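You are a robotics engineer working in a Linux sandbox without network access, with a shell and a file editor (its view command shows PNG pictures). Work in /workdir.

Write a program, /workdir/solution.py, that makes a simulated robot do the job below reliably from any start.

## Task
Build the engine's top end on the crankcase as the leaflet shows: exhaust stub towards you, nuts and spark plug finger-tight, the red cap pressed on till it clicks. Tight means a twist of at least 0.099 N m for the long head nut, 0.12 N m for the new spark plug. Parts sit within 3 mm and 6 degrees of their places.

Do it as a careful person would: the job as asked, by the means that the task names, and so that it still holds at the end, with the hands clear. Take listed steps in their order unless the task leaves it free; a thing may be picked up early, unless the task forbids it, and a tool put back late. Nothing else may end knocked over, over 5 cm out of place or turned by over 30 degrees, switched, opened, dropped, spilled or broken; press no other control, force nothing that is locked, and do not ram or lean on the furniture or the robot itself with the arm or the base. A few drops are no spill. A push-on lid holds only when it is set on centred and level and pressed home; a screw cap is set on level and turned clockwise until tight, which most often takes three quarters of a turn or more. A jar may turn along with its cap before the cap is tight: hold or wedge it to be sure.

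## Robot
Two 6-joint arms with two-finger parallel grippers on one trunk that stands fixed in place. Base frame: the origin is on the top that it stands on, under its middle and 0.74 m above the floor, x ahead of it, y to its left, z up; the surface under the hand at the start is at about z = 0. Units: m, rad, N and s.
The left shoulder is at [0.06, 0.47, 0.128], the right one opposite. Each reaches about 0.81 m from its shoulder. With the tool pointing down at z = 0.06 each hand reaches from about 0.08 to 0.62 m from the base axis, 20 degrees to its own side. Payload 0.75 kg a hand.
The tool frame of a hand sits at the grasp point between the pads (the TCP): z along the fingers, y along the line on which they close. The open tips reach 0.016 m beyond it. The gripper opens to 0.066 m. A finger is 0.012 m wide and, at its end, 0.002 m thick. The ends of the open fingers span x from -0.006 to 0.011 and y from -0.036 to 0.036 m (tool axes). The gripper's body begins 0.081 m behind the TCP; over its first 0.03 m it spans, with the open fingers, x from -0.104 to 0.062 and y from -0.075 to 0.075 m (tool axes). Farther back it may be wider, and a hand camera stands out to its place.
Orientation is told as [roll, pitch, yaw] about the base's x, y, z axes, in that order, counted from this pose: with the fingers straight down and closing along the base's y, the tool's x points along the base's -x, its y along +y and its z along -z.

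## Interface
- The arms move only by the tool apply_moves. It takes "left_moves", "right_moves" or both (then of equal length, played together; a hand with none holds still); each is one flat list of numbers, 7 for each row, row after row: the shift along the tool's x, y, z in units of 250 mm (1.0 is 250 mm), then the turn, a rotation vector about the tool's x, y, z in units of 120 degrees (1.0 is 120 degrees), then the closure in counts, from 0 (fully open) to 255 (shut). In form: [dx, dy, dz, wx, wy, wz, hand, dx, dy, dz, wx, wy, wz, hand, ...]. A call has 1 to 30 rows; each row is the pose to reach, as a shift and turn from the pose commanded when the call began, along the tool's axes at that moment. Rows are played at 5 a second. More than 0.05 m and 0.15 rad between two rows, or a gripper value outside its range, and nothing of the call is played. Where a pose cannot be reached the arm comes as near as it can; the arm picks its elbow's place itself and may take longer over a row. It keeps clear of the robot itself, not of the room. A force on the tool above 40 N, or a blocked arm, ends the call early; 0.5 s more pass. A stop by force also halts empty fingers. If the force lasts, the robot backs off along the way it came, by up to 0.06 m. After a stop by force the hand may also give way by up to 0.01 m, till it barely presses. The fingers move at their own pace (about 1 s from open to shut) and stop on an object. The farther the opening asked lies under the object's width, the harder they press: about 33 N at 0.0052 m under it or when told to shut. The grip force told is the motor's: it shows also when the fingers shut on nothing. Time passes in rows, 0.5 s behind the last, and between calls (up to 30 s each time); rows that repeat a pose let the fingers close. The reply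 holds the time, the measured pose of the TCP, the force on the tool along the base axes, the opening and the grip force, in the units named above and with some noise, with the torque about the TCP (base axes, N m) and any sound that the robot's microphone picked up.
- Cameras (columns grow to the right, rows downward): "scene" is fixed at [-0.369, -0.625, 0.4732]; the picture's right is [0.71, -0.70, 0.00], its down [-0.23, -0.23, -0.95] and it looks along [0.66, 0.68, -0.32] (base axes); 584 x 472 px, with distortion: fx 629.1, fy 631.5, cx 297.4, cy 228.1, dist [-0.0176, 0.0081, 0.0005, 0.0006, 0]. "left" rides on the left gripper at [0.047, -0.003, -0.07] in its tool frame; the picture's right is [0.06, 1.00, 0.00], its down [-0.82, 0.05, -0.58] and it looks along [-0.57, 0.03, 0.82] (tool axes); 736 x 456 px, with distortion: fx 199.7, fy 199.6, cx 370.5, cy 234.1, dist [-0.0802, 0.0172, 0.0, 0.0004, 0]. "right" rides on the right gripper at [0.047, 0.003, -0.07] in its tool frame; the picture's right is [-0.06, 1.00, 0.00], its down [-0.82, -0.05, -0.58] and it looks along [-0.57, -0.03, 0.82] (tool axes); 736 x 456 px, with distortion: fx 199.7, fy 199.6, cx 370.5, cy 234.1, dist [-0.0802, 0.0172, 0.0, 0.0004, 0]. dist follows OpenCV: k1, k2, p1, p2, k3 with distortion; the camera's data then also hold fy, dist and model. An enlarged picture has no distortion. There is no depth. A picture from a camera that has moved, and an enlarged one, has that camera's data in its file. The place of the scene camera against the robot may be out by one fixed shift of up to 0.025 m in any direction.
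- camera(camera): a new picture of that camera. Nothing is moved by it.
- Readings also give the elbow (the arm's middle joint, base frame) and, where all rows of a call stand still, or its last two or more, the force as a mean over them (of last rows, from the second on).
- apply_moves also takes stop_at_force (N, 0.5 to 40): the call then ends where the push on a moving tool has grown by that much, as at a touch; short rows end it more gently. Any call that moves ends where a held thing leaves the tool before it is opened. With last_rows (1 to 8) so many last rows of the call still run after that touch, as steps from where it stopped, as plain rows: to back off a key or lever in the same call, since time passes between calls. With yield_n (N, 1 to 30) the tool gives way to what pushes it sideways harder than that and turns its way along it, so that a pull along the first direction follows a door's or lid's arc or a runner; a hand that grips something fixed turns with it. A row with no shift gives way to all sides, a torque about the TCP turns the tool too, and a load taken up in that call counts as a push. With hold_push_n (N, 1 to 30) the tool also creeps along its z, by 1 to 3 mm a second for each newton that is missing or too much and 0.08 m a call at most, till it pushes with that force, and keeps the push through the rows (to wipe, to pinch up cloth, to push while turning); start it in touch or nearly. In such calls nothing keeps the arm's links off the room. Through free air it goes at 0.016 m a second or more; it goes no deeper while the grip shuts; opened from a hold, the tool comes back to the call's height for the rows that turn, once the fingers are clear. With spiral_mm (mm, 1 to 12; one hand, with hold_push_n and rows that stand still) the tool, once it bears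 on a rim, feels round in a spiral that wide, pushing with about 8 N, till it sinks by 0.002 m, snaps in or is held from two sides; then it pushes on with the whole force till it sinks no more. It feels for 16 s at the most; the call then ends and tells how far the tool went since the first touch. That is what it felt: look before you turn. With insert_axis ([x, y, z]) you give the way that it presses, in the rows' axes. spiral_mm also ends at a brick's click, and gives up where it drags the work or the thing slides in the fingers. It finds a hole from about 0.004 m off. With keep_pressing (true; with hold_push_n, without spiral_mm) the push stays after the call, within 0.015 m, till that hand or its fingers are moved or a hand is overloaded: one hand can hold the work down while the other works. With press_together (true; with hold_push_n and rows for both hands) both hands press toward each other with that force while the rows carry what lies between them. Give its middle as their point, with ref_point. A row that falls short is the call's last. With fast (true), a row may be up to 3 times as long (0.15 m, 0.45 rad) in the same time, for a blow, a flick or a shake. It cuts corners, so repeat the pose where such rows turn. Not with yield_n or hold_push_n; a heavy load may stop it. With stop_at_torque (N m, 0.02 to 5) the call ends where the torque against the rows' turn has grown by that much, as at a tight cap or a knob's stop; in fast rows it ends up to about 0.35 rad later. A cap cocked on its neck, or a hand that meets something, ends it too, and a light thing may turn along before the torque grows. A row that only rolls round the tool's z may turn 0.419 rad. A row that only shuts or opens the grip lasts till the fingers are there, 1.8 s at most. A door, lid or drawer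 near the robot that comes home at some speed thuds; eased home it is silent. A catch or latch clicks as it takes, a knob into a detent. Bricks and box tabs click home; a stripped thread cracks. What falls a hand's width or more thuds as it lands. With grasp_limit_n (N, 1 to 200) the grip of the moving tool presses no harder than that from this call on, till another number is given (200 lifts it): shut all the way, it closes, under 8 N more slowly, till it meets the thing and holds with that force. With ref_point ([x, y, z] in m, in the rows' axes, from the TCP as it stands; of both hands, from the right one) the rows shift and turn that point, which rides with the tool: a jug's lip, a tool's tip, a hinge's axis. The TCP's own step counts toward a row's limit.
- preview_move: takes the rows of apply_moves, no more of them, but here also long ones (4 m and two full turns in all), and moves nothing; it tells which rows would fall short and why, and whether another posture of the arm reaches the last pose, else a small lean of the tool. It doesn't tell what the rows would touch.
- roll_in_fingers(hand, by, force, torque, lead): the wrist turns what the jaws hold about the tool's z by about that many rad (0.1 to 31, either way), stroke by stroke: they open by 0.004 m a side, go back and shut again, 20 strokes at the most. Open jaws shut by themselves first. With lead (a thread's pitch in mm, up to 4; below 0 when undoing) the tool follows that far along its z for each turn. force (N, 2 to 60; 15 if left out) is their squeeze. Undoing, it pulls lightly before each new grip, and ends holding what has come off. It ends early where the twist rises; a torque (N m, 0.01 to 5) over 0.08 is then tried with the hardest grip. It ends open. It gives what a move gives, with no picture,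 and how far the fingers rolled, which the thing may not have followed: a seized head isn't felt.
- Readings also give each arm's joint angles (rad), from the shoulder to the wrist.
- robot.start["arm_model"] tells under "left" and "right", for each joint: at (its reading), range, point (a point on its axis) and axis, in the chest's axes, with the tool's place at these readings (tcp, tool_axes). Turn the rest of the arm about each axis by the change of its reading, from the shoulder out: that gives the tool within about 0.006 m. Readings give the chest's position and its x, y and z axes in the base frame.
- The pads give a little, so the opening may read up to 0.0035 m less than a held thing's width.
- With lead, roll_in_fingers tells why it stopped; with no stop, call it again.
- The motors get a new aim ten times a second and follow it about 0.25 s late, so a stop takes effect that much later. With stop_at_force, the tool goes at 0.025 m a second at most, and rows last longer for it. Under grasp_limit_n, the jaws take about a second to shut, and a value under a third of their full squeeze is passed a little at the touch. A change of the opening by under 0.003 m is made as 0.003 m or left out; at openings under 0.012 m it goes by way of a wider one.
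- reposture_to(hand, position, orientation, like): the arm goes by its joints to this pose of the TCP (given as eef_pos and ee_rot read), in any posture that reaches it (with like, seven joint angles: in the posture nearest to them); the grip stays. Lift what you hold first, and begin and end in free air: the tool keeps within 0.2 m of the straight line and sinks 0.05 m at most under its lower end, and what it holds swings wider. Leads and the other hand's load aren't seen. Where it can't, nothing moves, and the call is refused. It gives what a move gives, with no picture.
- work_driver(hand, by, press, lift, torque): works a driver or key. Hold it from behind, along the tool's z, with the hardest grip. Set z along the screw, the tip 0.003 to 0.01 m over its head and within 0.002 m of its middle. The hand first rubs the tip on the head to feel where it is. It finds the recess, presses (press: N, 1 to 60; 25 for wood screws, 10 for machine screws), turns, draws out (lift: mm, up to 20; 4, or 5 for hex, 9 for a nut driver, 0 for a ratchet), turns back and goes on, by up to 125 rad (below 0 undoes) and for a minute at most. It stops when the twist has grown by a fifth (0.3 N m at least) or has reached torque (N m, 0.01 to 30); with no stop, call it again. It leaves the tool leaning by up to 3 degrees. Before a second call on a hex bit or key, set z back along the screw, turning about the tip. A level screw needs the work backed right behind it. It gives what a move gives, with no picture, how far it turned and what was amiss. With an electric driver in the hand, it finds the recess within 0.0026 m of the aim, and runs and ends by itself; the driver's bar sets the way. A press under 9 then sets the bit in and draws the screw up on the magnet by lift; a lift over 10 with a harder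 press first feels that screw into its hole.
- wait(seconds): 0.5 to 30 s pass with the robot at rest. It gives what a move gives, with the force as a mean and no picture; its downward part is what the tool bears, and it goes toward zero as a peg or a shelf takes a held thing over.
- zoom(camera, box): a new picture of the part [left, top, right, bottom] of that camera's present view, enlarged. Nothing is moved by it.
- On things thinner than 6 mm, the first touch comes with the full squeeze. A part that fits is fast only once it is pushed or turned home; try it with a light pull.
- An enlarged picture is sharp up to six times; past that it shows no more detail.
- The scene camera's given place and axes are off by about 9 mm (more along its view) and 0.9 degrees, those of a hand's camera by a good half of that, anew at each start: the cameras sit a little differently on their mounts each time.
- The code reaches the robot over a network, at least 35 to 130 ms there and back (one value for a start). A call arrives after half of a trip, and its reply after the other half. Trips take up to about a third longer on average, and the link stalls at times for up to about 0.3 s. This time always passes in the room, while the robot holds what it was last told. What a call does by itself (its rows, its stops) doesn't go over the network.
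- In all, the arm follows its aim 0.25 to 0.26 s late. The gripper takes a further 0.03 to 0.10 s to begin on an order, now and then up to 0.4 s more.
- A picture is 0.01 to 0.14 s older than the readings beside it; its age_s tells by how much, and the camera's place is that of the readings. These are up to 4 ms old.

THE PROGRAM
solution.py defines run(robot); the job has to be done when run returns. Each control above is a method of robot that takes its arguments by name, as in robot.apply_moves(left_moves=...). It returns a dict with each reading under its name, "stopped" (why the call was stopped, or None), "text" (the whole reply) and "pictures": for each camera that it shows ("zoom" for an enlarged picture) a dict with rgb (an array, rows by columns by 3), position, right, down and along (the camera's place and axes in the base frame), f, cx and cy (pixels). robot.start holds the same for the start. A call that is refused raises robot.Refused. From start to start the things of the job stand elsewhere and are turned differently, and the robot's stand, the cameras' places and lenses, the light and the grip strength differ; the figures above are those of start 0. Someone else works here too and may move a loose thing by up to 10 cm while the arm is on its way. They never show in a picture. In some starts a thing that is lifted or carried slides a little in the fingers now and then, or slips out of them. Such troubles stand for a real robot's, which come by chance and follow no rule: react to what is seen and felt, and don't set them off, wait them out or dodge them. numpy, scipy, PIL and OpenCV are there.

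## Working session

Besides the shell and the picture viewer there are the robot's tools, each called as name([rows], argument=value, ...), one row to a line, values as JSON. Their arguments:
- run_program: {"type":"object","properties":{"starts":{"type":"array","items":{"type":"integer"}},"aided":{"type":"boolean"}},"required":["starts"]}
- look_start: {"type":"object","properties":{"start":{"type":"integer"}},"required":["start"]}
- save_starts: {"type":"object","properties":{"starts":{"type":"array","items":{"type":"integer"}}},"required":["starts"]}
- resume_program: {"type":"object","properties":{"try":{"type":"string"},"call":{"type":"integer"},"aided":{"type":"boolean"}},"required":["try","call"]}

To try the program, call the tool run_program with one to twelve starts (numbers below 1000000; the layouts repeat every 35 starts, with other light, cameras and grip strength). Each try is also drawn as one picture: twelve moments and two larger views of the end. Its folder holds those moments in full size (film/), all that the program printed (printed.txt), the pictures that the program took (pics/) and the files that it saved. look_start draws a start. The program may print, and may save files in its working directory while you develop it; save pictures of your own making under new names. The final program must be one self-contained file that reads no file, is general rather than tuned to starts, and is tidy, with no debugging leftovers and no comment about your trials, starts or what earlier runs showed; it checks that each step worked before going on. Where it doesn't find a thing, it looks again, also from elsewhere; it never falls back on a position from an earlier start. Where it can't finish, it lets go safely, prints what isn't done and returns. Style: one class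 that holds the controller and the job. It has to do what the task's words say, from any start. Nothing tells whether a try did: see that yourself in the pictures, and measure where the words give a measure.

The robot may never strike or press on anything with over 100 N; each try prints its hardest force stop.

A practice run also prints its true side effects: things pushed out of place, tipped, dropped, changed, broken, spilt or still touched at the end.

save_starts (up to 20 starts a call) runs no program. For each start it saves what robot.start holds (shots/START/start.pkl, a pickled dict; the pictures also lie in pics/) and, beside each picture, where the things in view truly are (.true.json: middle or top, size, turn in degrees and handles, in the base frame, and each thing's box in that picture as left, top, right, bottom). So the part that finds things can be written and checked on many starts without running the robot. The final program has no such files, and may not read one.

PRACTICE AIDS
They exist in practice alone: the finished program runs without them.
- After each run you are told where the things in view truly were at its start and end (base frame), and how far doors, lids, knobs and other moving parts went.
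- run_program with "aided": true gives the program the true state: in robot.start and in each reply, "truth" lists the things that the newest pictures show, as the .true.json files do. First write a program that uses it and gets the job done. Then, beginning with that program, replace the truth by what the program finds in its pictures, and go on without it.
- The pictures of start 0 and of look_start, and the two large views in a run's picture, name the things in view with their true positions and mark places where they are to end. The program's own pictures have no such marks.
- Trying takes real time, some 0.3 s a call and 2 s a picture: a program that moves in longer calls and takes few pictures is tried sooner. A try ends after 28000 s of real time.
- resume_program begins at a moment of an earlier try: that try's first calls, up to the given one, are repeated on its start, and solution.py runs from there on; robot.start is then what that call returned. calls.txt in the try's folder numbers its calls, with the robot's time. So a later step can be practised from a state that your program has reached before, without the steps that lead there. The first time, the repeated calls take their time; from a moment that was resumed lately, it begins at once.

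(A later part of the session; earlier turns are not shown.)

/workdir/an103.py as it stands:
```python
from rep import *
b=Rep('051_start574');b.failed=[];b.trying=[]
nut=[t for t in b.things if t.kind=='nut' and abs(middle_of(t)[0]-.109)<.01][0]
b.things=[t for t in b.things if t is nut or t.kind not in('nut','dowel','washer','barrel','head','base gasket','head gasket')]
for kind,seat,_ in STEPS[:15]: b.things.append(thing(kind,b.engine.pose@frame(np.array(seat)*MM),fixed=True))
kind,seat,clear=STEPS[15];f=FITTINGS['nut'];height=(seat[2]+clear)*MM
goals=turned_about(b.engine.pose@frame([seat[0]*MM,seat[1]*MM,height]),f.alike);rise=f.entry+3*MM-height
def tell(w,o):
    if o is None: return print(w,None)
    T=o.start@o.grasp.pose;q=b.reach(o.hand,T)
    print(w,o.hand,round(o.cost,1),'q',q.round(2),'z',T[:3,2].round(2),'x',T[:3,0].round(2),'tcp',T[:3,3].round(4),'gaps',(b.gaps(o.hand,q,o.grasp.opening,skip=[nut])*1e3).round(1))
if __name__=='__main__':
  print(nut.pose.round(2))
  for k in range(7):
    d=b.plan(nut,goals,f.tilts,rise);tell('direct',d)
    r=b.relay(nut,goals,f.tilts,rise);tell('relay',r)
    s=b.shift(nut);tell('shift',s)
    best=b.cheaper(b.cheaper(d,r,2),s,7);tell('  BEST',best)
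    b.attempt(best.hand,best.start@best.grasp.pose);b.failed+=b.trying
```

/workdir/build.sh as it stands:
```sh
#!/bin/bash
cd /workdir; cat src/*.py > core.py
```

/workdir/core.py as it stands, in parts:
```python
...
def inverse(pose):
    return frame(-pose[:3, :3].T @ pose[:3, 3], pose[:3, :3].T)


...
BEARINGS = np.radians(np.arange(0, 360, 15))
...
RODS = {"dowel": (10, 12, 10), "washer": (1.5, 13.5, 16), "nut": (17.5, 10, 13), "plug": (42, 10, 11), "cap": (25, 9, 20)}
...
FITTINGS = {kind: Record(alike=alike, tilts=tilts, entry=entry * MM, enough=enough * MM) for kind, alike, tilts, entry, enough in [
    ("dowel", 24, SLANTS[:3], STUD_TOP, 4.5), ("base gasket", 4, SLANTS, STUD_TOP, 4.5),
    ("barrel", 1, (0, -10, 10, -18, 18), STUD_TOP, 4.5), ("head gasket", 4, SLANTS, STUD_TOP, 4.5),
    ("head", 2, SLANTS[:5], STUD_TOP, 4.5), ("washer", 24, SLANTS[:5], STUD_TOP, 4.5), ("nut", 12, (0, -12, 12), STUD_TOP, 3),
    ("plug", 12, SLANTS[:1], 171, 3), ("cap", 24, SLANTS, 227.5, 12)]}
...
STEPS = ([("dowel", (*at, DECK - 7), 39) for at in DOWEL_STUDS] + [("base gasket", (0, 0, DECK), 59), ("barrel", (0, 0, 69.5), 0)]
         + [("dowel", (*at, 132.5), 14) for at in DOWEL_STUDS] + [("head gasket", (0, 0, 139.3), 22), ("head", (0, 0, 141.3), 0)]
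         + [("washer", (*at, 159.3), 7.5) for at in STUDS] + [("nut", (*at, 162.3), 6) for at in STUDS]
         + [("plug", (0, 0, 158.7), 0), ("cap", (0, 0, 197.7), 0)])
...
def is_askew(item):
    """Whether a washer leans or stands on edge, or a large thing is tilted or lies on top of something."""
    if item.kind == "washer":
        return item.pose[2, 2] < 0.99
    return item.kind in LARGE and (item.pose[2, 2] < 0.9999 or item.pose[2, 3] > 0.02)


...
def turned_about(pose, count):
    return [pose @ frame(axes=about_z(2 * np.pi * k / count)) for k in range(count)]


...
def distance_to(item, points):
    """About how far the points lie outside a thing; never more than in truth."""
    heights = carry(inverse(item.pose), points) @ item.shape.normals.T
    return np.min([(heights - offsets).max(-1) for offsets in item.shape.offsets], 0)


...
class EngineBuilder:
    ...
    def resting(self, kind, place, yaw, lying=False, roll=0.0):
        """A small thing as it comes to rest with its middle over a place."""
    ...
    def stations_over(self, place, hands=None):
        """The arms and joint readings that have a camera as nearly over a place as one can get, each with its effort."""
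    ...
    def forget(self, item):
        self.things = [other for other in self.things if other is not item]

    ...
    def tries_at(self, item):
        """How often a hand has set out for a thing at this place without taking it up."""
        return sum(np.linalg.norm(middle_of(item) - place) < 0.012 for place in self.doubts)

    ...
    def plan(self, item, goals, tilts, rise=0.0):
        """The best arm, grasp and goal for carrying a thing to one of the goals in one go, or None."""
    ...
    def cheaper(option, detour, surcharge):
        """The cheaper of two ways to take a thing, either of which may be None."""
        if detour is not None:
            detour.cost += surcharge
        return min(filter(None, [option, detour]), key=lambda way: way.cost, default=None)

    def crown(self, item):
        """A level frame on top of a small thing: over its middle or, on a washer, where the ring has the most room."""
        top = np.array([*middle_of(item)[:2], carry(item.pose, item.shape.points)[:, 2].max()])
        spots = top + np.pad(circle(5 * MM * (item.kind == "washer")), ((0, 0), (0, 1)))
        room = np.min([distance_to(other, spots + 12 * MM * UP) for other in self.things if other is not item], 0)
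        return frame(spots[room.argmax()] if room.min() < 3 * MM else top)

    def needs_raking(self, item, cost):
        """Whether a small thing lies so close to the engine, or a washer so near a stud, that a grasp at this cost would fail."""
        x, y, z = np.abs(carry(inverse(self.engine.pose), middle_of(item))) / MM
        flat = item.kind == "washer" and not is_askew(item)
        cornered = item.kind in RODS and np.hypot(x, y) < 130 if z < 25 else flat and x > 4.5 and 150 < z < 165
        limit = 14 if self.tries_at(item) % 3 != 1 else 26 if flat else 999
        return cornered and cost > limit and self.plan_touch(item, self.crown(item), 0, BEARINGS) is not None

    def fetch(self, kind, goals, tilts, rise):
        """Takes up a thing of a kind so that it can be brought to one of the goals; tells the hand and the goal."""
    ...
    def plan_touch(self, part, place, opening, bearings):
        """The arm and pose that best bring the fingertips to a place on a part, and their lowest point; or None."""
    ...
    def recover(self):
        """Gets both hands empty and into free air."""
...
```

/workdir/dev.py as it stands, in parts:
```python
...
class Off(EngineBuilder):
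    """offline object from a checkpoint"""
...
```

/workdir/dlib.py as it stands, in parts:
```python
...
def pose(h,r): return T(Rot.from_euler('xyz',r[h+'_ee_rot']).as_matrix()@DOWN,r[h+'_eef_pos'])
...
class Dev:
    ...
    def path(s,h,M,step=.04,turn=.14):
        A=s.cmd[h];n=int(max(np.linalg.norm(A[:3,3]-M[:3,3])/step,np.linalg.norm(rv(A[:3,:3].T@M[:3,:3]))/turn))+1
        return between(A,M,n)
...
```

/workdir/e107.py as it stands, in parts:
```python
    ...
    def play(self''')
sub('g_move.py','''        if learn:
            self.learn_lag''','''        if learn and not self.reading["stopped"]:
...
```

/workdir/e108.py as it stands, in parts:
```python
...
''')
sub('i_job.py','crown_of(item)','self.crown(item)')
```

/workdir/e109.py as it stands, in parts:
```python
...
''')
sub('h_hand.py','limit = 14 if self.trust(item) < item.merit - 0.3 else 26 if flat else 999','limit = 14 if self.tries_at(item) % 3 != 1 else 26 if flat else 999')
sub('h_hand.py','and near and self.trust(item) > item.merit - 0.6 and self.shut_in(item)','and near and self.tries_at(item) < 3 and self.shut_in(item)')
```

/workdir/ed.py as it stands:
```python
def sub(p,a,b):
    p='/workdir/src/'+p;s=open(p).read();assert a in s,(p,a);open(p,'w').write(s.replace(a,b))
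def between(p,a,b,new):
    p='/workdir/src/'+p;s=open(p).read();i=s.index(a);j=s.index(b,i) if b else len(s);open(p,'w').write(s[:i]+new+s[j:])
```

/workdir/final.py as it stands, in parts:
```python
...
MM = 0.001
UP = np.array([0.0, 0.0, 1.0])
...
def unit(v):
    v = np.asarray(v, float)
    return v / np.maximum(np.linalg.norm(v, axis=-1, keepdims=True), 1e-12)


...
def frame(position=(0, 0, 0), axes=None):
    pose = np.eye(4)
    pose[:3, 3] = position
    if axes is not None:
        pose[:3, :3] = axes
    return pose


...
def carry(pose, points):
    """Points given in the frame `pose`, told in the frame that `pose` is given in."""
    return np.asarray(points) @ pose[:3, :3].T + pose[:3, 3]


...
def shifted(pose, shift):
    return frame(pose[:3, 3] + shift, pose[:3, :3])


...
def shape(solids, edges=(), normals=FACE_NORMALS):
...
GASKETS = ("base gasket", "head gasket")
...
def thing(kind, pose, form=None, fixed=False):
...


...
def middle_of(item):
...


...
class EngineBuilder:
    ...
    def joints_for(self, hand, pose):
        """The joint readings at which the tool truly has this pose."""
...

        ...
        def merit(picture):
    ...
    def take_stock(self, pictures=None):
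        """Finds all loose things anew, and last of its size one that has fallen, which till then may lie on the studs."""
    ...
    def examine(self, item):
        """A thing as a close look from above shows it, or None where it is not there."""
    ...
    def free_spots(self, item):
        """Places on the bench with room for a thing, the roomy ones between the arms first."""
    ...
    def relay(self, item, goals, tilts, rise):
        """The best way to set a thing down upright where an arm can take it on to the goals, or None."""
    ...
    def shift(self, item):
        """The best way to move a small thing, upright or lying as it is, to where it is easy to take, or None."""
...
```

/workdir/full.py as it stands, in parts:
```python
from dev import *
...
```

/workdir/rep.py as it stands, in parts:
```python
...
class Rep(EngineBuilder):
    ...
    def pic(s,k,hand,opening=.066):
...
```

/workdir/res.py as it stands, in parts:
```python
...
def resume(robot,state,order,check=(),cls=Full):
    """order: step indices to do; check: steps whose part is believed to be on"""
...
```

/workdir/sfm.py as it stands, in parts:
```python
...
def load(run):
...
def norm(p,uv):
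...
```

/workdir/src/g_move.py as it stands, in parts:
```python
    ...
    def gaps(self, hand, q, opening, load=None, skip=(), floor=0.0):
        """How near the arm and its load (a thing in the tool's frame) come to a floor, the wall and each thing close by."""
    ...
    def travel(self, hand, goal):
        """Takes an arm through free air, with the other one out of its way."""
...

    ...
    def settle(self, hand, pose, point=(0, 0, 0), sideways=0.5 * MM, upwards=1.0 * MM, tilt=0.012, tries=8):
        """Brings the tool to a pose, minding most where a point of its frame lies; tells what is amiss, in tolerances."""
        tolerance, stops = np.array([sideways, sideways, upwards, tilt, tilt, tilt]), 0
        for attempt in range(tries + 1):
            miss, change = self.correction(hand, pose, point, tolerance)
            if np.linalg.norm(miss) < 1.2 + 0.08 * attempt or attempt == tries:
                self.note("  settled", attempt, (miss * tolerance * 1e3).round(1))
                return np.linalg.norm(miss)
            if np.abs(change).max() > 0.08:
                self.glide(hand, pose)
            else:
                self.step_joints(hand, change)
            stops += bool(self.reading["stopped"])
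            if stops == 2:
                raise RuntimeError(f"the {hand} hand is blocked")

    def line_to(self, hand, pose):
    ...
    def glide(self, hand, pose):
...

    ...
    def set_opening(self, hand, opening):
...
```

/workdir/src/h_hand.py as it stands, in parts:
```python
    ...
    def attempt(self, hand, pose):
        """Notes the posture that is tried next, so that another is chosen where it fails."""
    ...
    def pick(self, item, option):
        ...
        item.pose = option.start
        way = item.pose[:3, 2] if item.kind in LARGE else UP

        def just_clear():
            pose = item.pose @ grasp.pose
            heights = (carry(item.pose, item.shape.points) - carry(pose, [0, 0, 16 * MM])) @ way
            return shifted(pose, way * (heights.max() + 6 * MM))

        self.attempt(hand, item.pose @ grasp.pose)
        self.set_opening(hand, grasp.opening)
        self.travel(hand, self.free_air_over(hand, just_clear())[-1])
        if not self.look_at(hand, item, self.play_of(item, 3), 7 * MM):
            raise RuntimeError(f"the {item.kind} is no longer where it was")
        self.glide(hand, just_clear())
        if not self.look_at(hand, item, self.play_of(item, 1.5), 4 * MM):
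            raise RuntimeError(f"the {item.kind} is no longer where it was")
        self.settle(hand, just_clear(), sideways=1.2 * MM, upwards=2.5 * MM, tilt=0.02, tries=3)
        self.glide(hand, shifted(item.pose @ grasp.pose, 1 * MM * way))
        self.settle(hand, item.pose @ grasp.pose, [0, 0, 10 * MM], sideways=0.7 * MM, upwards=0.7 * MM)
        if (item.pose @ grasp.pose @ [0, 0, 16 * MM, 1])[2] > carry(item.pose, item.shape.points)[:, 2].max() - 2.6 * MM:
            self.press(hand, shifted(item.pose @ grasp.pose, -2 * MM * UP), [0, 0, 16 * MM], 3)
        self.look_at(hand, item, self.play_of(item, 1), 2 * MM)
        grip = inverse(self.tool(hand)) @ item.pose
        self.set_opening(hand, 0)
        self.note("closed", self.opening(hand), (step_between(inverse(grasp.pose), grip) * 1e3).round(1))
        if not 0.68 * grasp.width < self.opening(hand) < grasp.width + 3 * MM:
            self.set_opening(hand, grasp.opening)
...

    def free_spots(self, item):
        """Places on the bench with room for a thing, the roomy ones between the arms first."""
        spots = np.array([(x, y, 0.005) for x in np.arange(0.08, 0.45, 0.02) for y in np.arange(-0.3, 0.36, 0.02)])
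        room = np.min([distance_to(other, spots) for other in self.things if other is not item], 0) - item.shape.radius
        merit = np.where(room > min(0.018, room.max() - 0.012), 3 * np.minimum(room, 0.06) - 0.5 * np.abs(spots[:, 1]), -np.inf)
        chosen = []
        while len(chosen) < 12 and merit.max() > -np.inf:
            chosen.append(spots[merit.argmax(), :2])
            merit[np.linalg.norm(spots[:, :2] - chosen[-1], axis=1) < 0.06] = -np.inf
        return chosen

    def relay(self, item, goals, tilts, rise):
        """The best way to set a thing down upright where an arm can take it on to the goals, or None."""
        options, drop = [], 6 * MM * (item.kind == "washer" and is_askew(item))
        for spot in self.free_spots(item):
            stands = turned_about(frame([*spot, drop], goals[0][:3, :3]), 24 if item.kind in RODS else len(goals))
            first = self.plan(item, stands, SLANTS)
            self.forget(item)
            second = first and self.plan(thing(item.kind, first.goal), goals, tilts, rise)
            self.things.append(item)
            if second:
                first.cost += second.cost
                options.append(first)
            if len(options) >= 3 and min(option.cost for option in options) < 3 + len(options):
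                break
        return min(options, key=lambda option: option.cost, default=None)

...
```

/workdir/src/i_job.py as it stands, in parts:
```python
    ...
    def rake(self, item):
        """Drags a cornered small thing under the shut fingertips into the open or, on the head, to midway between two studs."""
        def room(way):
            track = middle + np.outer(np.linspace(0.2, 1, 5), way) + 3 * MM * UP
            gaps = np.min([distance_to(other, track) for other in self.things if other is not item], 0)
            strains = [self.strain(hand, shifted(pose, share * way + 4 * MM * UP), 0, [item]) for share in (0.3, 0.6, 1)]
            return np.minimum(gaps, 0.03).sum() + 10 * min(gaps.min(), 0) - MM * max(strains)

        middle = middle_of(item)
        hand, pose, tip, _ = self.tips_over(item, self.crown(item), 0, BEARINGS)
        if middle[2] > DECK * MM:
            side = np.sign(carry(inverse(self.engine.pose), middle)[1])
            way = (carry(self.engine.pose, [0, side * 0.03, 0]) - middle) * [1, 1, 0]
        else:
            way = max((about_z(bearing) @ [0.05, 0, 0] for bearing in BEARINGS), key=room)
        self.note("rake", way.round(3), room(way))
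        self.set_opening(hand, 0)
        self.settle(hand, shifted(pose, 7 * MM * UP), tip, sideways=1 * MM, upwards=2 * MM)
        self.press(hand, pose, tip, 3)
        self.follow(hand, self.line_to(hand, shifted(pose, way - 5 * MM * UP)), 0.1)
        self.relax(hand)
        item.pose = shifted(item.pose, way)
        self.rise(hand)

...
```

```bash
cd /workdir && cat > an107.py <<'EOF'
from rep import *
import json
b=Rep('051_start574');b.failed=[];b.trying=[];b.fallen=None
b.things=[t for t in b.things if t.kind not in('dowel','barrel','base gasket')]
for kind,seat,_ in STEPS[:5]: b.things.append(thing(kind,b.engine.pose@frame(np.array(seat)*MM),fixed=True))
print([(k,np.round(json.load(open(b.files[k][:-3]+'json'))['position'],2).tolist()) for k in range(111,134)])
k0=114
C=[b.pic(k,'left' if k<k0+9 else 'right') for k in range(k0,k0+18)]
b.take_stock(C)
for t in b.things:
    P=carry(t.pose,t.shape.points if len(t.shape.points) else t.shape.solids[0]);print(t.kind,middle_of(t).round(4),round(t.merit,2),(P.min(0).round(3),P.max(0).round(3)) if t.kind=='foreign' else '')
pickle.dump(b.things,open('v/t574.pkl','wb'))
EOF
python an107.py
```

```text
[(111, [0.31, 0.22, 0.09]), (112, [0.26, 0.19, 0.32]), (113, [0.15, 0.42, 0.31]), (114, [0.29, 0.5, 0.31]), (115, [0.45, 0.5, 0.31]), (116, [0.46, 0.34, 0.31]), (117, [0.29, 0.34, 0.32]), (118, [0.12, 0.34, 0.31]), (119, [0.12, 0.18, 0.31]), (120, [0.29, 0.18, 0.31]), (121, [0.46, 0.18, 0.31]), (122, [0.12, -0.32, 0.31]), (123, [0.29, -0.32, 0.31]), (124, [0.45, -0.32, 0.3]), (125, [0.45, -0.15, 0.3]), (126, [0.28, -0.15, 0.3]), (127, [0.12, -0.15, 0.31]), (128, [0.12, 0.02, 0.35]), (129, [0.29, 0.02, 0.31]), (130, [0.46, 0.02, 0.31]), (131, [0.33, 0.16, 0.32]), (132, [0.28, 0.12, 0.17]), (133, [0.28, 0.12, 0.09])]
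mast [0.   0.   0.45] 0.0 
arm base [0.06   0.47   0.0925] 0.0 
arm base [ 0.06   -0.47    0.0925] 0.0 
leaflet [ 0.558 -0.022  0.13 ] 0.0 
crankcase [0.2464 0.0209 0.0862] 0.0 
dowel [0.2184 0.0489 0.068 ] 0.0 
dowel [ 0.2745 -0.0071  0.068 ] 0.0 
base gasket [0.2464 0.0209 0.069 ] 0.0 
barrel [0.2314 0.0209 0.1045] 0.0 
dowel [0.2184 0.0489 0.1395] 0.0 
board [ 0.289  -0.1775  0.013 ] 0.0 
head [0.3527 0.0545 0.015 ] 0.0 
head gasket [0.4146 0.3303 0.0161] 0.0 
holder [0.4139 0.3303 0.0077] 0.0 
foreign [-0.0195 -0.2815  0.015 ] 0.0 (array([-0.06 , -0.346,  0.   ]), array([ 0.021, -0.217,  0.03 ]))
foreign [0.129  0.2855 0.015 ] 0.0 (array([0.086, 0.263, 0.   ]), array([0.172, 0.308, 0.03 ]))
foreign [ 0.22   -0.4105  0.015 ] 0.0 (array([ 0.199, -0.436,  0.   ]), array([ 0.241, -0.385,  0.03 ]))
foreign [ 0.3145 -0.4325  0.015 ] 0.0 (array([ 0.283, -0.48 ,  0.   ]), array([ 0.346, -0.385,  0.03 ]))
foreign [ 0.5145 -0.4535  0.1   ] 0.0 (array([ 0.483, -0.5  ,  0.   ]), array([ 0.546, -0.407,  0.2  ]))
cap [ 0.2924 -0.0141  0.0149] 0.69 
plug [ 0.2005 -0.3022  0.0115] 0.86 
washer [ 0.2589 -0.1115  0.0201] 1.04 
washer [ 0.2589 -0.1999  0.0203] 0.94 
washer [ 0.2591 -0.1554  0.0208] 0.89 
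washer [ 0.2596 -0.2431  0.0215] 0.87 
nut [ 0.1102 -0.3167  0.0066] 0.91 
nut [0.1486 0.0546 0.0066] 0.89 
nut [ 0.2619 -0.3398  0.0066] 0.88 
nut [ 0.3623 -0.3253  0.0073] 0.83 
dowel [0.3344 0.1598 0.0078] 0.8 
```

```bash
cd /workdir && sed -i 's/k0=114/k0=113/; /^print(\[(k/d' an107.py && python an107.py | grep "foreign\|plug\|cap\|nut" && cat > an108.py <<'EOF'
from an103 import *
import an103
b.things=[t for t in b.things if t.kind!='foreign' and t.kind not in('cap','plug')]+[t for t in pickle.load(open('v/t574.pkl','rb')) if t.kind in('foreign','cap','plug')]
idx={int(f.split('/')[-1].split('_')[0]):k for k,f in enumerate(b.files)}
b.hover_over=lambda *a:'right'
for n in (1204,1223):
    p=b.pic(idx[n],'right');b.close_up=lambda *a:p
    nut=b.examine(nut);an103.nut=nut;print(n,middle_of(nut).round(4),nut.pose[:3,2].round(3),round(nut.support,2))
    tell('relay',b.relay(nut,goals,f.tilts,rise))
    tell('shift',b.shift(nut))
    print(np.round(b.free_spots(nut),2).tolist())
EOF
python an108.py
```

```text
foreign [0.1295 0.286  0.015 ] 0.0 (array([0.086, 0.263, 0.   ]), array([0.173, 0.309, 0.03 ]))
foreign [ 0.221 -0.41   0.015] 0.0 (array([ 0.201, -0.436,  0.   ]), array([ 0.241, -0.384,  0.03 ]))
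foreign [ 0.3145 -0.4325  0.015 ] 0.0 (array([ 0.283, -0.48 ,  0.   ]), array([ 0.346, -0.385,  0.03 ]))
foreign [ 0.5145 -0.4535  0.1   ] 0.0 (array([ 0.483, -0.5  ,  0.   ]), array([ 0.546, -0.407,  0.2  ]))
cap [ 0.1026 -0.1045  0.01  ] 0.95 
plug [ 0.2002 -0.3021  0.0116] 0.87 
nut [ 0.1097 -0.3166  0.0065] 0.91 
nut [0.1486 0.0546 0.0066] 0.89 
nut [ 0.2617 -0.3397  0.0066] 0.85 
nut [ 0.3623 -0.3253  0.0073] 0.83 
1204 [ 0.11   -0.3162  0.0073] [-0.936  0.351 -0.016] 0.56
relay right 38.8 q [ 1.82  0.07  2.49 -0.44  1.18 -0.77] z [ 0.48 -0.4  -0.78] x [ 0.81 -0.15  0.57] tcp [ 0.0967 -0.3091  0.0149] gaps [ -1.6 525.8 119.   -0.1]
shift None
[[0.38, 0.0], [0.12, 0.0], [0.38, 0.06], [0.12, 0.06], [0.08, 0.12], [0.38, 0.12], [0.14, 0.16], [0.08, 0.18], [0.2, 0.18], [0.26, 0.18], [0.32, 0.18], [0.38, 0.18]]
1223 [ 0.1081 -0.3167  0.0079] [-0.937  0.349  0.023] 0.56
relay right 23.8 q [ 1.91  0.15  2.46 -0.49  1.25 -0.67] z [ 0.59 -0.41 -0.7 ] x [ 0.74 -0.09  0.67] tcp [ 0.0937 -0.3096  0.0145] gaps [ -0.8 529.5 119.1   3.7]
shift None
[[0.38, 0.0], [0.12, 0.0], [0.38, 0.06], [0.12, 0.06], [0.08, 0.12], [0.38, 0.12], [0.14, 0.16], [0.08, 0.18], [0.2, 0.18], [0.26, 0.18], [0.32, 0.18], [0.38, 0.18]]
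```

```bash
cd /workdir && cat > e110.py <<'EOF'
from ed import *
sub('h_hand.py','def free_spots(self, item):','def free_spots(self, item, count=12):')
sub('h_hand.py','while len(chosen) < 12 and merit.max()','while len(chosen) < count and merit.max()')
sub('h_hand.py','''        for spot in self.free_spots(item):
            if np.linalg.norm(spot - self.engine.pose[:2, 3]) > 0.19''','''        for spot in self.free_spots(item, 40):
            if np.linalg.norm(spot - self.engine.pose[:2, 3]) > 0.19''')
sub('h_hand.py','''        self.attempt(hand, item.pose @ grasp.pose)
        self.set_opening(hand, grasp.opening)
        self.travel(''','''        def off_the_bench():
            pose = item.pose @ grasp.pose
            gap = self.gaps(hand, self.joints_for(hand, pose), grasp.opening)[0]
            return pose if item.kind in (*GASKETS, "washer") else shifted(pose, max(0.5 * MM - gap, 0) * UP)

        self.attempt(hand, item.pose @ grasp.pose)
        self.set_opening(hand, grasp.opening)
        self.travel(''')
sub('h_hand.py','''        self.glide(hand, shifted(item.pose @ grasp.pose, 1 * MM * way))
        self.settle(hand, item.pose @ grasp.pose, [0, 0, 10 * MM]''','''        self.glide(hand, shifted(off_the_bench(), 1 * MM * way))
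        self.settle(hand, off_the_bench(), [0, 0, 10 * MM]''')
sub('g_move.py','''            if np.linalg.norm(miss) < 1.2 + 0.08 * attempt or attempt == tries:
''','''            if stops == 2 and np.linalg.norm((miss * tolerance)[:3]) > 3.5 * MM:
                raise RuntimeError(f"the {hand} hand is blocked")
            if np.linalg.norm(miss) < 1.2 + 0.08 * attempt or attempt == tries or stops == 2:
''')
sub('g_move.py','''            stops += bool(self.reading["stopped"])
            if stops == 2:
                raise RuntimeError(f"the {hand} hand is blocked")
''','''            stops += bool(self.reading["stopped"])
''')
EOF
PYTHONPATH=. python e110.py && ./build.sh && python strip.py && sed -i 's/print(np.round(b.free_spots(nut),2).tolist())/o=b.shift(nut);print(o and o.goal[:3,3].round(2),np.round(b.free_spots(nut,40),2).tolist())/' an108.py && time python an108.py
```

```text
lines 2438 longest 132 classes ['EngineBuilder']
unknown set()
unknown attrs set()
1204 [ 0.11   -0.3162  0.0073] [-0.936  0.351 -0.016] 0.56
relay right 38.8 q [ 1.82  0.07  2.49 -0.44  1.18 -0.77] z [ 0.48 -0.4  -0.78] x [ 0.81 -0.15  0.57] tcp [ 0.0967 -0.3091  0.0149] gaps [ -1.6 525.8 119.   -0.1]
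shift right 6.8 q [ 1.27 -0.15  2.55 -0.03  0.99  0.06] z [-0.07 -0.24 -0.97] x [-0.34 -0.91  0.25] tcp [ 0.1119 -0.3106  0.0182] gaps [  2.2 439.  152.9  11.4  60.6  15.6]
[ 0.09 -0.2   0.01] [[0.38, 0.0], [0.12, 0.0], [0.38, 0.06], [0.12, 0.06], [0.08, 0.12], [0.38, 0.12], [0.14, 0.16], [0.08, 0.18], [0.2, 0.18], [0.26, 0.18], [0.32, 0.18], [0.38, 0.18], [0.1, -0.2], [0.26, 0.24], [0.32, 0.24], [0.4, 0.24], [0.08, -0.26], [0.08, -0.06], [0.42, -0.06], [0.26, 0.3], [0.14, -0.14], [0.44, -0.3], [0.14, 0.22], [0.32, 0.3], [0.2, 0.24], [0.14, -0.26], [0.2, 0.34], [0.38, -0.3], [0.32, -0.3]]
1223 [ 0.1081 -0.3167  0.0079] [-0.937  0.349  0.023] 0.56
relay right 23.8 q [ 1.91  0.15  2.46 -0.49  1.25 -0.67] z [ 0.59 -0.41 -0.7 ] x [ 0.74 -0.09  0.67] tcp [ 0.0937 -0.3096  0.0145] gaps [ -0.8 529.5 119.1   3.7]
shift right 6.8 q [ 1.24  0.05  2.41  0.    1.19 -0.01] z [-0.19 -0.44 -0.88] x [-0.3  -0.83  0.48] tcp [ 0.1112 -0.3089  0.017 ] gaps [  2.3 430.2 145.7  35.9  25.6   8.3]
[ 0.11 -0.21  0.01] [[0.38, 0.0], [0.12, 0.0], [0.38, 0.06], [0.12, 0.06], [0.08, 0.12], [0.38, 0.12], [0.14, 0.16], [0.08, 0.18], [0.2, 0.18], [0.26, 0.18], [0.32, 0.18], [0.38, 0.18], [0.1, -0.2], [0.26, 0.24], [0.32, 0.24], [0.4, 0.24], [0.08, -0.26], [0.08, -0.06], [0.42, -0.06], [0.26, 0.3], [0.14, -0.14], [0.44, -0.3], [0.14, 0.22], [0.32, 0.3], [0.2, 0.24], [0.14, -0.26], [0.2, 0.34], [0.38, -0.3], [0.32, -0.3]]
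real	0m33.320s
user	0m33.192s
sys	0m0.080s
```

```bash
cd /workdir && cat > cov.py <<'EOF'
"""cov.py seed n : planner coverage for randomly laid rods in real late states"""
from dev import *
import sys,re
rng=np.random.default_rng(int(sys.argv[1]))
runs=sorted(glob.glob('/workdir/runs/050_start*')+glob.glob('/workdir/runs/044_start*'))
def state_for(run,k):
    L=open(run+'/log.txt').read();m=re.search(r'==== STEP %d .*?CHECKPOINT (t\d+)'%k,L,re.S);return m.group(1)
for it in range(int(sys.argv[2])):
    run=runs[rng.integers(len(runs))];k=[0,1,4,5,12,15,15,16,16,17,17][rng.integers(11)]
    b=Off(run.split('/')[-1],state_for(run,k));b.note=lambda *a:None;b.failed=[]
    kind,seat,clear=STEPS[k];f=FITTINGS[kind];height=(seat[2]+clear)*MM
    own=[t for t in b.things if t.kind==kind and not t.fixed]
    if not own: continue
    b.forget(own[0])
    while True:
        place=np.array([rng.uniform(0,.58),rng.uniform(-.39,.3)])
        item=b.resting(kind,place,rng.uniform(0,7),True,np.pi/2);P=carry(item.pose,item.shape.points)
        if all(distance_to(o,P).min()>(-.5*MM if o.kind in('board','crankcase') else 12*MM) for o in b.things) and P[:,0].max()<b.wall+.1 and abs(item.pose[2,2])<.2: break
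    b.things.append(item);t0=time.process_time()
    goals=turned_about(b.engine.pose@frame([seat[0]*MM,seat[1]*MM,height]),f.alike);rise=f.entry+3*MM-height
    d=best=b.plan(item,goals,f.tilts,rise);r=s=None
    if best is None or best.cost>7: r=b.relay(item,goals,f.tilts,rise);best=b.cheaper(best,r,2)
    if best is None or best.cost>14: s=b.shift(item);best=b.cheaper(best,s,7)
    way='none' if best is None else 'direct' if best is d else 'relay' if best is r else 'shift'
    cost=999 if best is None else best.cost
    rake=b.needs_raking(item,np.inf if best is None else cost) if cost>14 else False
    print(run[-12:],k,kind,'%.3f %.3f %.3f'%tuple(middle_of(item)),'eng %.3f %.3f'%tuple((middle_of(item)-b.engine.pose[:3,3])[:2]),'yaw %.2f'%np.arctan2(item.pose[1,2],item.pose[0,2]),way,round(cost,1),'rake' if rake else '-','wall %.3f'%b.wall,'cam' if b.stations_over(middle_of(item)) else 'NOCAM','cpu %.0f'%(time.process_time()-t0),flush=True)
EOF
cp core.py backup/core_cov.py; (nohup python cov.py 1 400 > v/cov1.txt 2>&1 &) ; cat > solution.py <<'EOF'
import sys
sys.path.insert(0, '/workdir')
from res import *
from rep import Rep
def run(robot):
    r=Rep('051_start574')
    T=pickle.load(open('/workdir/v/t574.pkl','rb'))
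    r.things=[t for t in r.things if t.fixed or t.kind=='board']+[t for t in T if t.kind in('foreign','cap','plug') or t.kind=='nut' and middle_of(t)[0]<.12]
    for kind,seat,_ in STEPS[:15]: r.things.append(thing(kind,r.engine.pose@frame(np.array(seat)*MM),fixed=True))
    r.fallen=r.slipped=None
    for a in r.arms.values(): a.lag=a.lag*0;a.closure=150.
    d={k:v for k,v in r.__dict__.items() if k not in('run','files','verbose','robot','logf','t0','npic','tag')};d['n']=1222
    pickle.dump(d,open('st.pkl','wb'))
    class R(Full):
        def do_step(s,step):
            if not hasattr(s,'once'): s.once=1;s.recover()
            super().do_step(step)
    resume(robot,'st.pkl',(15,16,17),cls=R)
EOF
sleep 45; cat v/cov1.txt
```

```text
044_start414 15 nut 0.551 -0.291 0.007 eng 0.258 -0.366 yaw 0.36 shift 13.0 - wall 0.707 cam cpu 2
044_start404 5 dowel 0.246 0.181 0.005 eng -0.050 0.212 yaw 2.86 relay 9.2 - wall 0.694 cam cpu 2
050_start526 15 nut 0.016 0.130 0.007 eng -0.281 0.059 yaw -2.52 relay 7.5 - wall 0.647 cam cpu 1
050_start532 5 dowel 0.078 -0.112 0.005 eng -0.159 -0.134 yaw 1.42 relay 13.0 - wall 0.648 cam cpu 5
050_start516 4 dowel 0.435 -0.197 0.005 eng 0.139 -0.368 yaw -2.89 shift 10.5 - wall 0.709 cam cpu 6
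044_start300 17 cap 0.161 -0.279 0.010 eng -0.135 -0.247 yaw 0.51 direct 3.1 - wall 0.706 cam cpu 0
044_start411 15 nut 0.307 -0.073 0.016 eng 0.011 -0.245 yaw 0.44 shift 12.2 - wall 0.707 cam cpu 4
044_start414 16 plug 0.495 0.019 0.012 eng 0.201 -0.056 yaw 1.82 relay 6.6 - wall 0.707 cam cpu 1
044_start407 17 cap 0.086 0.176 0.010 eng -0.161 0.160 yaw -1.50 direct 2.5 - wall 0.655 cam cpu 0
050_start530 16 plug 0.111 0.164 0.012 eng -0.187 0.196 yaw 1.34 relay 6.8 - wall 0.707 cam cpu 1
044_start414 0 dowel 0.274 -0.201 0.014 eng -0.020 -0.276 yaw 0.05 relay 9.7 - wall 0.707 cam cpu 3
050_start532 16 plug 0.418 0.187 0.012 eng 0.181 0.164 yaw 1.97 relay 5.0 - wall 0.648 cam cpu 1
044_start414 4 dowel 0.371 0.165 0.005 eng 0.077 0.090 yaw 0.46 relay 8.4 - wall 0.707 cam cpu 2
050_start534 1 dowel 0.280 0.227 0.005 eng -0.014 0.253 yaw 2.96 relay 8.4 - wall 0.686 cam cpu 2
050_start525 15 nut 0.480 0.221 0.007 eng 0.190 0.250 yaw -1.66 relay 7.3 - wall 0.699 cam cpu 1
044_start406 4 dowel 0.036 0.180 0.005 eng -0.207 0.160 yaw 1.15 shift 10.8 - wall 0.638 cam cpu 9
044_start300 12 nut 0.184 0.087 0.007 eng -0.112 0.119 yaw 1.25 relay 7.4 - wall 0.706 cam cpu 1
050_start525 12 nut 0.003 -0.209 0.007 eng -0.286 -0.180 yaw 2.95 relay 7.0 - wall 0.699 cam cpu 1
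```

resume_program(try="051_start574", call=1222)

```text
start 574: the program ran to its end; ended at 2472 s after 316 calls; force stops 0; side effects: none; picture: runs/053_start574/film.png
truly, at the start (base frame, m): grey base gasket middle [0.129, 0.285, 0.016], turned -94.0 degrees; copper head gasket middle [0.414, 0.33, 0.016], turned -85.0 degrees; black cylinder barrel middle [0.355, 0.189, 0.035], turned 128.0 degrees; finned cylinder head middle [0.352, 0.054, 0.015], turned -71.0 degrees; hollow dowel middle [0.098, -0.081, 0.007], turned 147.0 degrees; thick washer middle [0.258, -0.112, 0.021], turned -90.0 degrees; hollow dowel middle [0.256, 0.188, 0.007], turned 44.0 degrees; thick washer middle [0.258, -0.156, 0.021], turned -90.0 degrees; hollow dowel middle [0.18, 0.086, 0.005], turned 72.0 degrees; thick washer middle [0.258, -0.2, 0.021], turned -90.0 degrees; hollow dowel middle [0.137, -0.176, 0.007], turned -65.0 degrees; thick washer middle [0.258, -0.244, 0.021], turned -90.0 degrees; long head nut middle [0.26, -0.341, 0.007], turned 94.0 degrees; long head nut middle [0.147, 0.053, 0.007], turned 131.0 degrees; long head nut middle [0.361, -0.326, 0.007], turned -89.0 degrees; long head nut middle [0.108, -0.318, 0.007], turned 64.0 degrees
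truly, at the end (base frame, m): grey base gasket middle [0.244, 0.02, 0.069], turned 0.0 degrees; black cylinder barrel middle [0.23, 0.02, 0.104], turned -90.0 degrees; finned cylinder head middle [0.245, 0.02, 0.156], turned 90.0 degrees; thick washer middle [0.273, 0.048, 0.16], turned -46.0 degrees; thick washer middle [0.273, -0.008, 0.16], turned -46.0 degrees; thick washer middle [0.217, 0.048, 0.16], turned -114.0 degrees; long head nut middle [0.273, -0.008, 0.174], turned -50.0 degrees; long head nut middle [0.217, 0.048, 0.174], turned -17.0 degrees; long head nut middle [0.273, 0.048, 0.174], turned 172.0 degrees; new spark plug middle [0.245, 0.02, 0.193], turned 112.0 degrees; red plug cap middle [0.245, 0.02, 0.223], turned -146.0 degrees; bowl screw middle [0.248, 0.686, 0.028], turned -90.0 degrees; choke plunger middle [0.296, 0.686, 0.027], turned -90.0 degrees; banjo bolt middle [0.344, 0.686, 0.029], turned -90.0 degrees; wooden peg board middle [0.286, -0.18, 0.012], turned -90.0 degrees; gasket rest middle [0.414, 0.33, 0.008], turned -85.0 degrees
```

```bash
cd /workdir && grep -n "STEP\|TROUBLE\|tighten True\|closed\|snap\|END" runs/053_start574/log.txt | cut -c1-140; grep hexagon runs/053_start574/log.txt | sed -n '8,13p' | cut -c1-120; (nohup python cov.py 2 400 > v/cov2.txt 2>&1 &); wc -l v/cov1.txt; awk '$13>22' v/cov1.txt
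```

```text
2:[1224 p0] ==== STEP 15 nut
46:[1242 p4] closed 0.0235 [-1.4 -0.2 -0.5  0.5 -2.1 -1.8]
63:[1263 p9] closed 0.0139 [-0.1 -0.2 -0.2 -3.3 -4.1  2. ]
74:[1291 p14] closed 0.0122 [ 0.4 -0.6  0.3 -3.1  0.   3.9]
111:[1386 p28] tighten True [0.19, 0.26, 0.22] 12.2 
113:[1390 p29] ==== STEP 16 plug
129:[1406 p33] closed 0.0099 [ 0.  -0.5  0.   4.7  7.2 -6.2]
140:[1428 p38] closed 0.0226 [-0.4 -0.2  0.6  0.  -1.2  5.1]
168:[1494 p48] tighten True [-0.07, -0.08, 0.08, 0.23, 0.25, 0.3] 19.7 
170:[1498 p49] ==== STEP 17 cap
180:[1514 p53] closed 0.0159 [ 0.6 -0.5 -0.5 -5.2 -3.9 -0.1]
189:[1532 p57]   pressed 14 [-0.9 -0.4  3.2] [-2.8, -2.5, 16.8] snap
193:[1538 p59] END t 2472.0
[1372 p27] hexagon 0.78 0 [-27.4 -28.3 163.1] -0.01
[1379 p28] hexagon 0.79 0 [-28.7 -27.7 162.2] -0.01
[1389 p29] hexagon 0.83 0 [-28.7 -27.5 162.4] -0.05
[1446 p43] hexagon 0.57 * [  0.6  -0.4 163.6] 0.49
[1454 p44] hexagon 0.57 * [  0.3  -0.3 162.3] 0.46
[1463 p45] hexagon 0.59 * [  0.5  -0.2 160.7] 0.75
400 v/cov1.txt
044_start409 0 dowel 0.259 -0.133 0.005 eng -0.037 -0.105 yaw -2.94 shift 27.6 rake wall 0.711 cam cpu 5
044_start409 17 cap 0.226 -0.047 0.010 eng -0.069 -0.019 yaw 1.26 shift 49.0 rake wall 0.711 cam cpu 6
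044_start406 5 dowel 0.123 0.021 0.005 eng -0.120 0.001 yaw -2.47 shift 34.0 rake wall 0.638 cam cpu 5
044_start411 1 dowel 0.328 0.257 0.005 eng 0.032 0.085 yaw 0.13 shift 35.4 rake wall 0.707 cam cpu 6
050_start530 17 cap 0.084 -0.011 0.010 eng -0.215 0.022 yaw -1.75 direct 25.5 - wall 0.707 cam cpu 9
050_start532 15 nut 0.528 -0.340 0.007 eng 0.291 -0.363 yaw -1.67 shift 44.8 - wall 0.648 cam cpu 8
050_start532 5 dowel 0.217 0.085 0.013 eng -0.020 0.062 yaw -2.08 shift 50.9 rake wall 0.648 cam cpu 7
044_start414 1 dowel 0.022 0.071 0.005 eng -0.271 -0.004 yaw -1.68 relay 27.2 - wall 0.707 cam cpu 7
044_start404 15 nut 0.272 -0.120 0.007 eng -0.023 -0.089 yaw 0.51 none 999 rake wall 0.694 cam cpu 22
044_start411 5 dowel 0.165 -0.383 0.005 eng -0.131 -0.555 yaw 0.77 none 999 - wall 0.707 cam cpu 14
```

View /workdir/runs/053_start574/film/11_2472s.png

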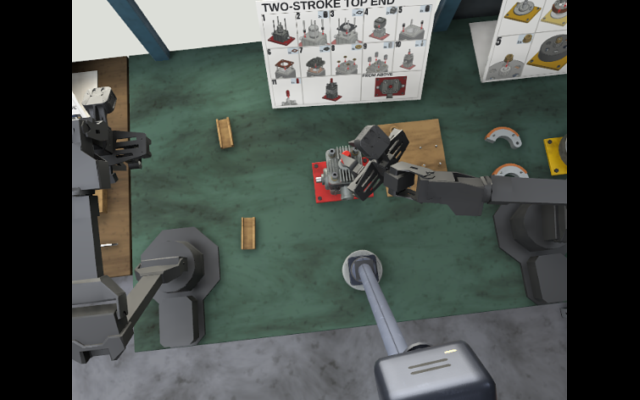

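```bash
cd /workdir && cat > e111.py <<'EOF'
from ed import *
between('h_hand.py','    def needs_raking(','    def fetch(','''    def needs_raking(self, item, cost):
        """Whether a small thing is so cornered, on the ground or between the studs, that a grasp at this cost would fail."""
        x, y, z = np.abs(carry(inverse(self.engine.pose), middle_of(item))) / MM
        flat = item.kind == "washer" and not is_askew(item)
        movable = item.kind in RODS and z < 25 - 10 * flat or flat and x > 4.5 and 150 < z < 165
        limit = 14 + 10 * (np.hypot(x, y) > 130) if self.tries_at(item) % 3 != 1 else 26 if flat else 999
        return movable and cost > limit and self.plan_touch(item, self.crown(item), 0, BEARINGS) is not None

''')
EOF
PYTHONPATH=. python e111.py && ./build.sh && python strip.py && grep -n "def needs_raking" -A9 core.py && cat > cov2.py <<'EOF'
from dev import *
import sys,re
def state_for(run,k):
    L=open('/workdir/runs/'+run+'/log.txt').read();m=re.search(r'==== STEP %d .*?CHECKPOINT (t\d+)'%k,L,re.S);return m.group(1)
for line in sys.stdin:
    w=line.split();run,k=w[0],int(w[1]);b=Off(run,state_for(run,k));b.note=lambda *a:None;b.failed=[]
    kind,seat,clear=STEPS[k];f=FITTINGS[kind];height=(seat[2]+clear)*MM
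    b.forget([t for t in b.things if t.kind==kind and not t.fixed][0])
    item=b.resting(kind,np.array([float(w[3]),float(w[4])]),float(w[10]),True,np.pi/2);b.things.append(item)
    goals=turned_about(b.engine.pose@frame([seat[0]*MM,seat[1]*MM,height]),f.alike);rise=f.entry+3*MM-height
    out=[]
    for n in range(3):
        d=best=b.plan(item,goals,f.tilts,rise);r=s=None
        if best is None or best.cost>7: r=b.relay(item,goals,f.tilts,rise);best=b.cheaper(best,r,2)
        if best is None or best.cost>14: s=b.shift(item);best=b.cheaper(best,s,7)
        cost=np.inf if best is None else best.cost;out.append(round(cost))if cost<np.inf else out.append('none')
        if cost<20: break
        if not b.needs_raking(item,cost): out.append('NO RAKE');break
        def tips(part,place,opening,bearings): return (*b.plan_touch(part,place,opening,bearings),None)
        b.tips_over=tips
        for m in('set_opening','settle','press','follow','relax','rise','line_to'): setattr(b,m,lambda *a,**k:None)
        before=middle_of(item);b.rake(item);way=middle_of(item)-before;out.append(way[:2].round(2).tolist())
        b.forget(item);item=b.resting(kind,middle_of(item)[:2],float(w[10]),True,np.pi/2);b.things.append(item)
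    print(*w[:9],out,flush=True)
EOF
awk '$13>22' v/cov1.txt v/cov2.txt | timeout 560 python cov2.py; wc -l v/cov2.txt
```

```text
lines 2438 longest 132 classes ['EngineBuilder']
unknown set()
unknown attrs set()
1956:    def needs_raking(self, item, cost):
1957-        """Whether a small thing is so cornered, on the ground or between the studs, that a grasp at this cost would fail."""
1958-        x, y, z = np.abs(carry(inverse(self.engine.pose), middle_of(item))) / MM
1959-        flat = item.kind == "washer" and not is_askew(item)
1960-        movable = item.kind in RODS and z < 25 - 10 * flat or flat and x > 4.5 and 150 < z < 165
1961-        limit = 14 + 10 * (np.hypot(x, y) > 130) if self.tries_at(item) % 3 != 1 else 26 if flat else 999
1962-        return movable and cost > limit and self.plan_touch(item, self.crown(item), 0, BEARINGS) is not None
1963-
1964-    def fetch(self, kind, goals, tilts, rise):
1965-        """Takes up a thing of a kind so that it can be brought to one of the goals; tells the hand and the goal."""
044_start409 0 dowel 0.259 -0.133 0.005 eng -0.037 -0.105 [26, [-0.05, 0.01], 11]
044_start409 17 cap 0.226 -0.047 0.010 eng -0.069 -0.019 [47, [-0.05, 0.0], 15]
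044_start406 5 dowel 0.123 0.021 0.005 eng -0.120 0.001 [34, [0.0, 0.05], 13]
044_start411 1 dowel 0.328 0.257 0.005 eng 0.032 0.085 [34, [-0.01, 0.05], 11]
050_start530 17 cap 0.084 -0.011 0.010 eng -0.215 0.022 [25, [0.04, 0.04], 10]
050_start532 15 nut 0.528 -0.340 0.007 eng 0.291 -0.363 [45, [-0.03, 0.04], 13]
050_start532 5 dowel 0.217 0.085 0.013 eng -0.020 0.062 [48, [0.0, 0.05], 8]
044_start414 1 dowel 0.022 0.071 0.005 eng -0.271 -0.004 [27, [0.01, 0.05], 14]
044_start404 15 nut 0.272 -0.120 0.007 eng -0.023 -0.089 [31, [-0.05, 0.0], 16]
044_start411 5 dowel 0.165 -0.383 0.005 eng -0.131 -0.555 ['none', [0.04, 0.04], 12]
050_start536 17 cap 0.201 -0.037 0.010 eng -0.093 -0.007 [34, [-0.04, -0.04], 10]
102 v/cov2.txt
```

```bash
cd /workdir && cat > e112.py <<'EOF'
from ed import *
sub('i_job.py','''            return np.minimum(gaps, 0.03).sum() + 10 * min(gaps.min(), 0) - MM * max(strains)
''','''            lengthwise = (unit(way) @ item.pose[:3, 2]) ** 8
            return np.minimum(gaps, 0.03).sum() + 10 * min(gaps.min(), 0) - MM * max(strains) + 0.1 * lengthwise
''')
sub('i_job.py','''"""Drags a cornered small thing under the shut fingertips into the open or, on the head, to midway between two studs."""''',
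'''"""Drags a cornered small thing under the shut fingertips: lengthwise into the open or, on the head, between two studs."""''')
EOF
PYTHONPATH=. python e112.py && ./build.sh && python strip.py && (awk '$13>22' v/cov1.txt v/cov2.txt | timeout 500 python cov2.py) ; cat > solution.py <<'EOF'
import sys
sys.path.insert(0, '/workdir')
from res import *
from rep import Rep
def run(robot):
    r=Rep('048_start509')
    r.things=[t for t in r.things if t.kind not in('dowel','barrel','base gasket')]
    for kind,seat,_ in STEPS[:5]: r.things.append(thing(kind,r.engine.pose@frame(np.array(seat)*MM),fixed=True))
    r.fallen=r.slipped=None
    for a in r.arms.values(): a.lag=a.lag*0;a.closure=0.
    d={k:v for k,v in r.__dict__.items() if k not in('run','files','verbose','robot','logf','t0','npic','tag')};d['n']=398
    pickle.dump(d,open('st.pkl','wb'))
    class R(Full):
        def plan(s,item,*a):
            return None if item.kind=='dowel' and not getattr(s,'raked',0) else super().plan(item,*a)
        def rake(s,item):
            s.raked=1;super().rake(item)
    resume(robot,'st.pkl',(5,),cls=R)
EOF
python -c "
from rep import *
b=Rep('048_start509');print([(t.kind,middle_of(t).round(3).tolist()) for t in b.things if t.kind in('dowel','crankcase')])"
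```

```text
lines 2439 longest 132 classes ['EngineBuilder']
unknown set()
unknown attrs set()
044_start409 0 dowel 0.259 -0.133 0.005 eng -0.037 -0.105 [26, [0.05, 0.01], 15]
044_start409 17 cap 0.226 -0.047 0.010 eng -0.069 -0.019 [47, [-0.03, -0.04], 14]
044_start406 5 dowel 0.123 0.021 0.005 eng -0.120 0.001 [34, [0.0, 0.05], 13]
044_start411 1 dowel 0.328 0.257 0.005 eng 0.032 0.085 [34, [0.05, 0.01], 'none', [0.05, -0.01], 13]
050_start530 17 cap 0.084 -0.011 0.010 eng -0.215 0.022 [25, [0.01, 0.05], 11]
050_start532 15 nut 0.528 -0.340 0.007 eng 0.291 -0.363 [45, [0.0, 0.05], 14]
050_start532 5 dowel 0.217 0.085 0.013 eng -0.020 0.062 [48, [0.03, 0.04], 8]
044_start414 1 dowel 0.022 0.071 0.005 eng -0.271 -0.004 [27, [0.0, 0.05], 14]
044_start404 15 nut 0.272 -0.120 0.007 eng -0.023 -0.089 [31, [-0.04, -0.02], 7]
044_start411 5 dowel 0.165 -0.383 0.005 eng -0.131 -0.555 ['none', [0.04, 0.04], 12]
050_start536 17 cap 0.201 -0.037 0.010 eng -0.093 -0.007 [34, [-0.05, 0.0], 13]
044_start402 1 dowel 0.423 -0.316 0.005 eng 0.125 -0.288 [27, [0.05, -0.01], 8]
050_start537 0 dowel 0.558 -0.262 0.005 eng 0.311 -0.232 [39, [0.0, -0.05], 15]
[('crankcase', [0.296, -0.031, 0.086]), ('dowel', [0.364, -0.337, 0.008]), ('dowel', [0.316, -0.308, 0.016]), ('dowel', [0.485, -0.01, 0.007]), ('dowel', [0.276, 0.034, 0.015])]
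```

```bash
cd /workdir && head -20 solution.py && grep -n lengthwise core.py
```

```text
import sys
sys.path.insert(0, '/workdir')
from res import *
from rep import Rep
def run(robot):
    r=Rep('048_start509')
    r.things=[t for t in r.things if t.kind not in('dowel','barrel','base gasket')]
    for kind,seat,_ in STEPS[:5]: r.things.append(thing(kind,r.engine.pose@frame(np.array(seat)*MM),fixed=True))
    r.fallen=r.slipped=None
    for a in r.arms.values(): a.lag=a.lag*0;a.closure=0.
    d={k:v for k,v in r.__dict__.items() if k not in('run','files','verbose','robot','logf','t0','npic','tag')};d['n']=398
    pickle.dump(d,open('st.pkl','wb'))
    class R(Full):
        def plan(s,item,*a):
            return None if item.kind=='dowel' and not getattr(s,'raked',0) else super().plan(item,*a)
        def rake(s,item):
            s.raked=1;super().rake(item)
    resume(robot,'st.pkl',(5,),cls=R)
2196:        """Drags a cornered small thing under the shut fingertips: lengthwise into the open or, on the head, between two studs."""
2201:            lengthwise = (unit(way) @ item.pose[:3, 2]) ** 8
2202:            return np.minimum(gaps, 0.03).sum() + 10 * min(gaps.min(), 0) - MM * max(strains) + 0.1 * lengthwise
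```

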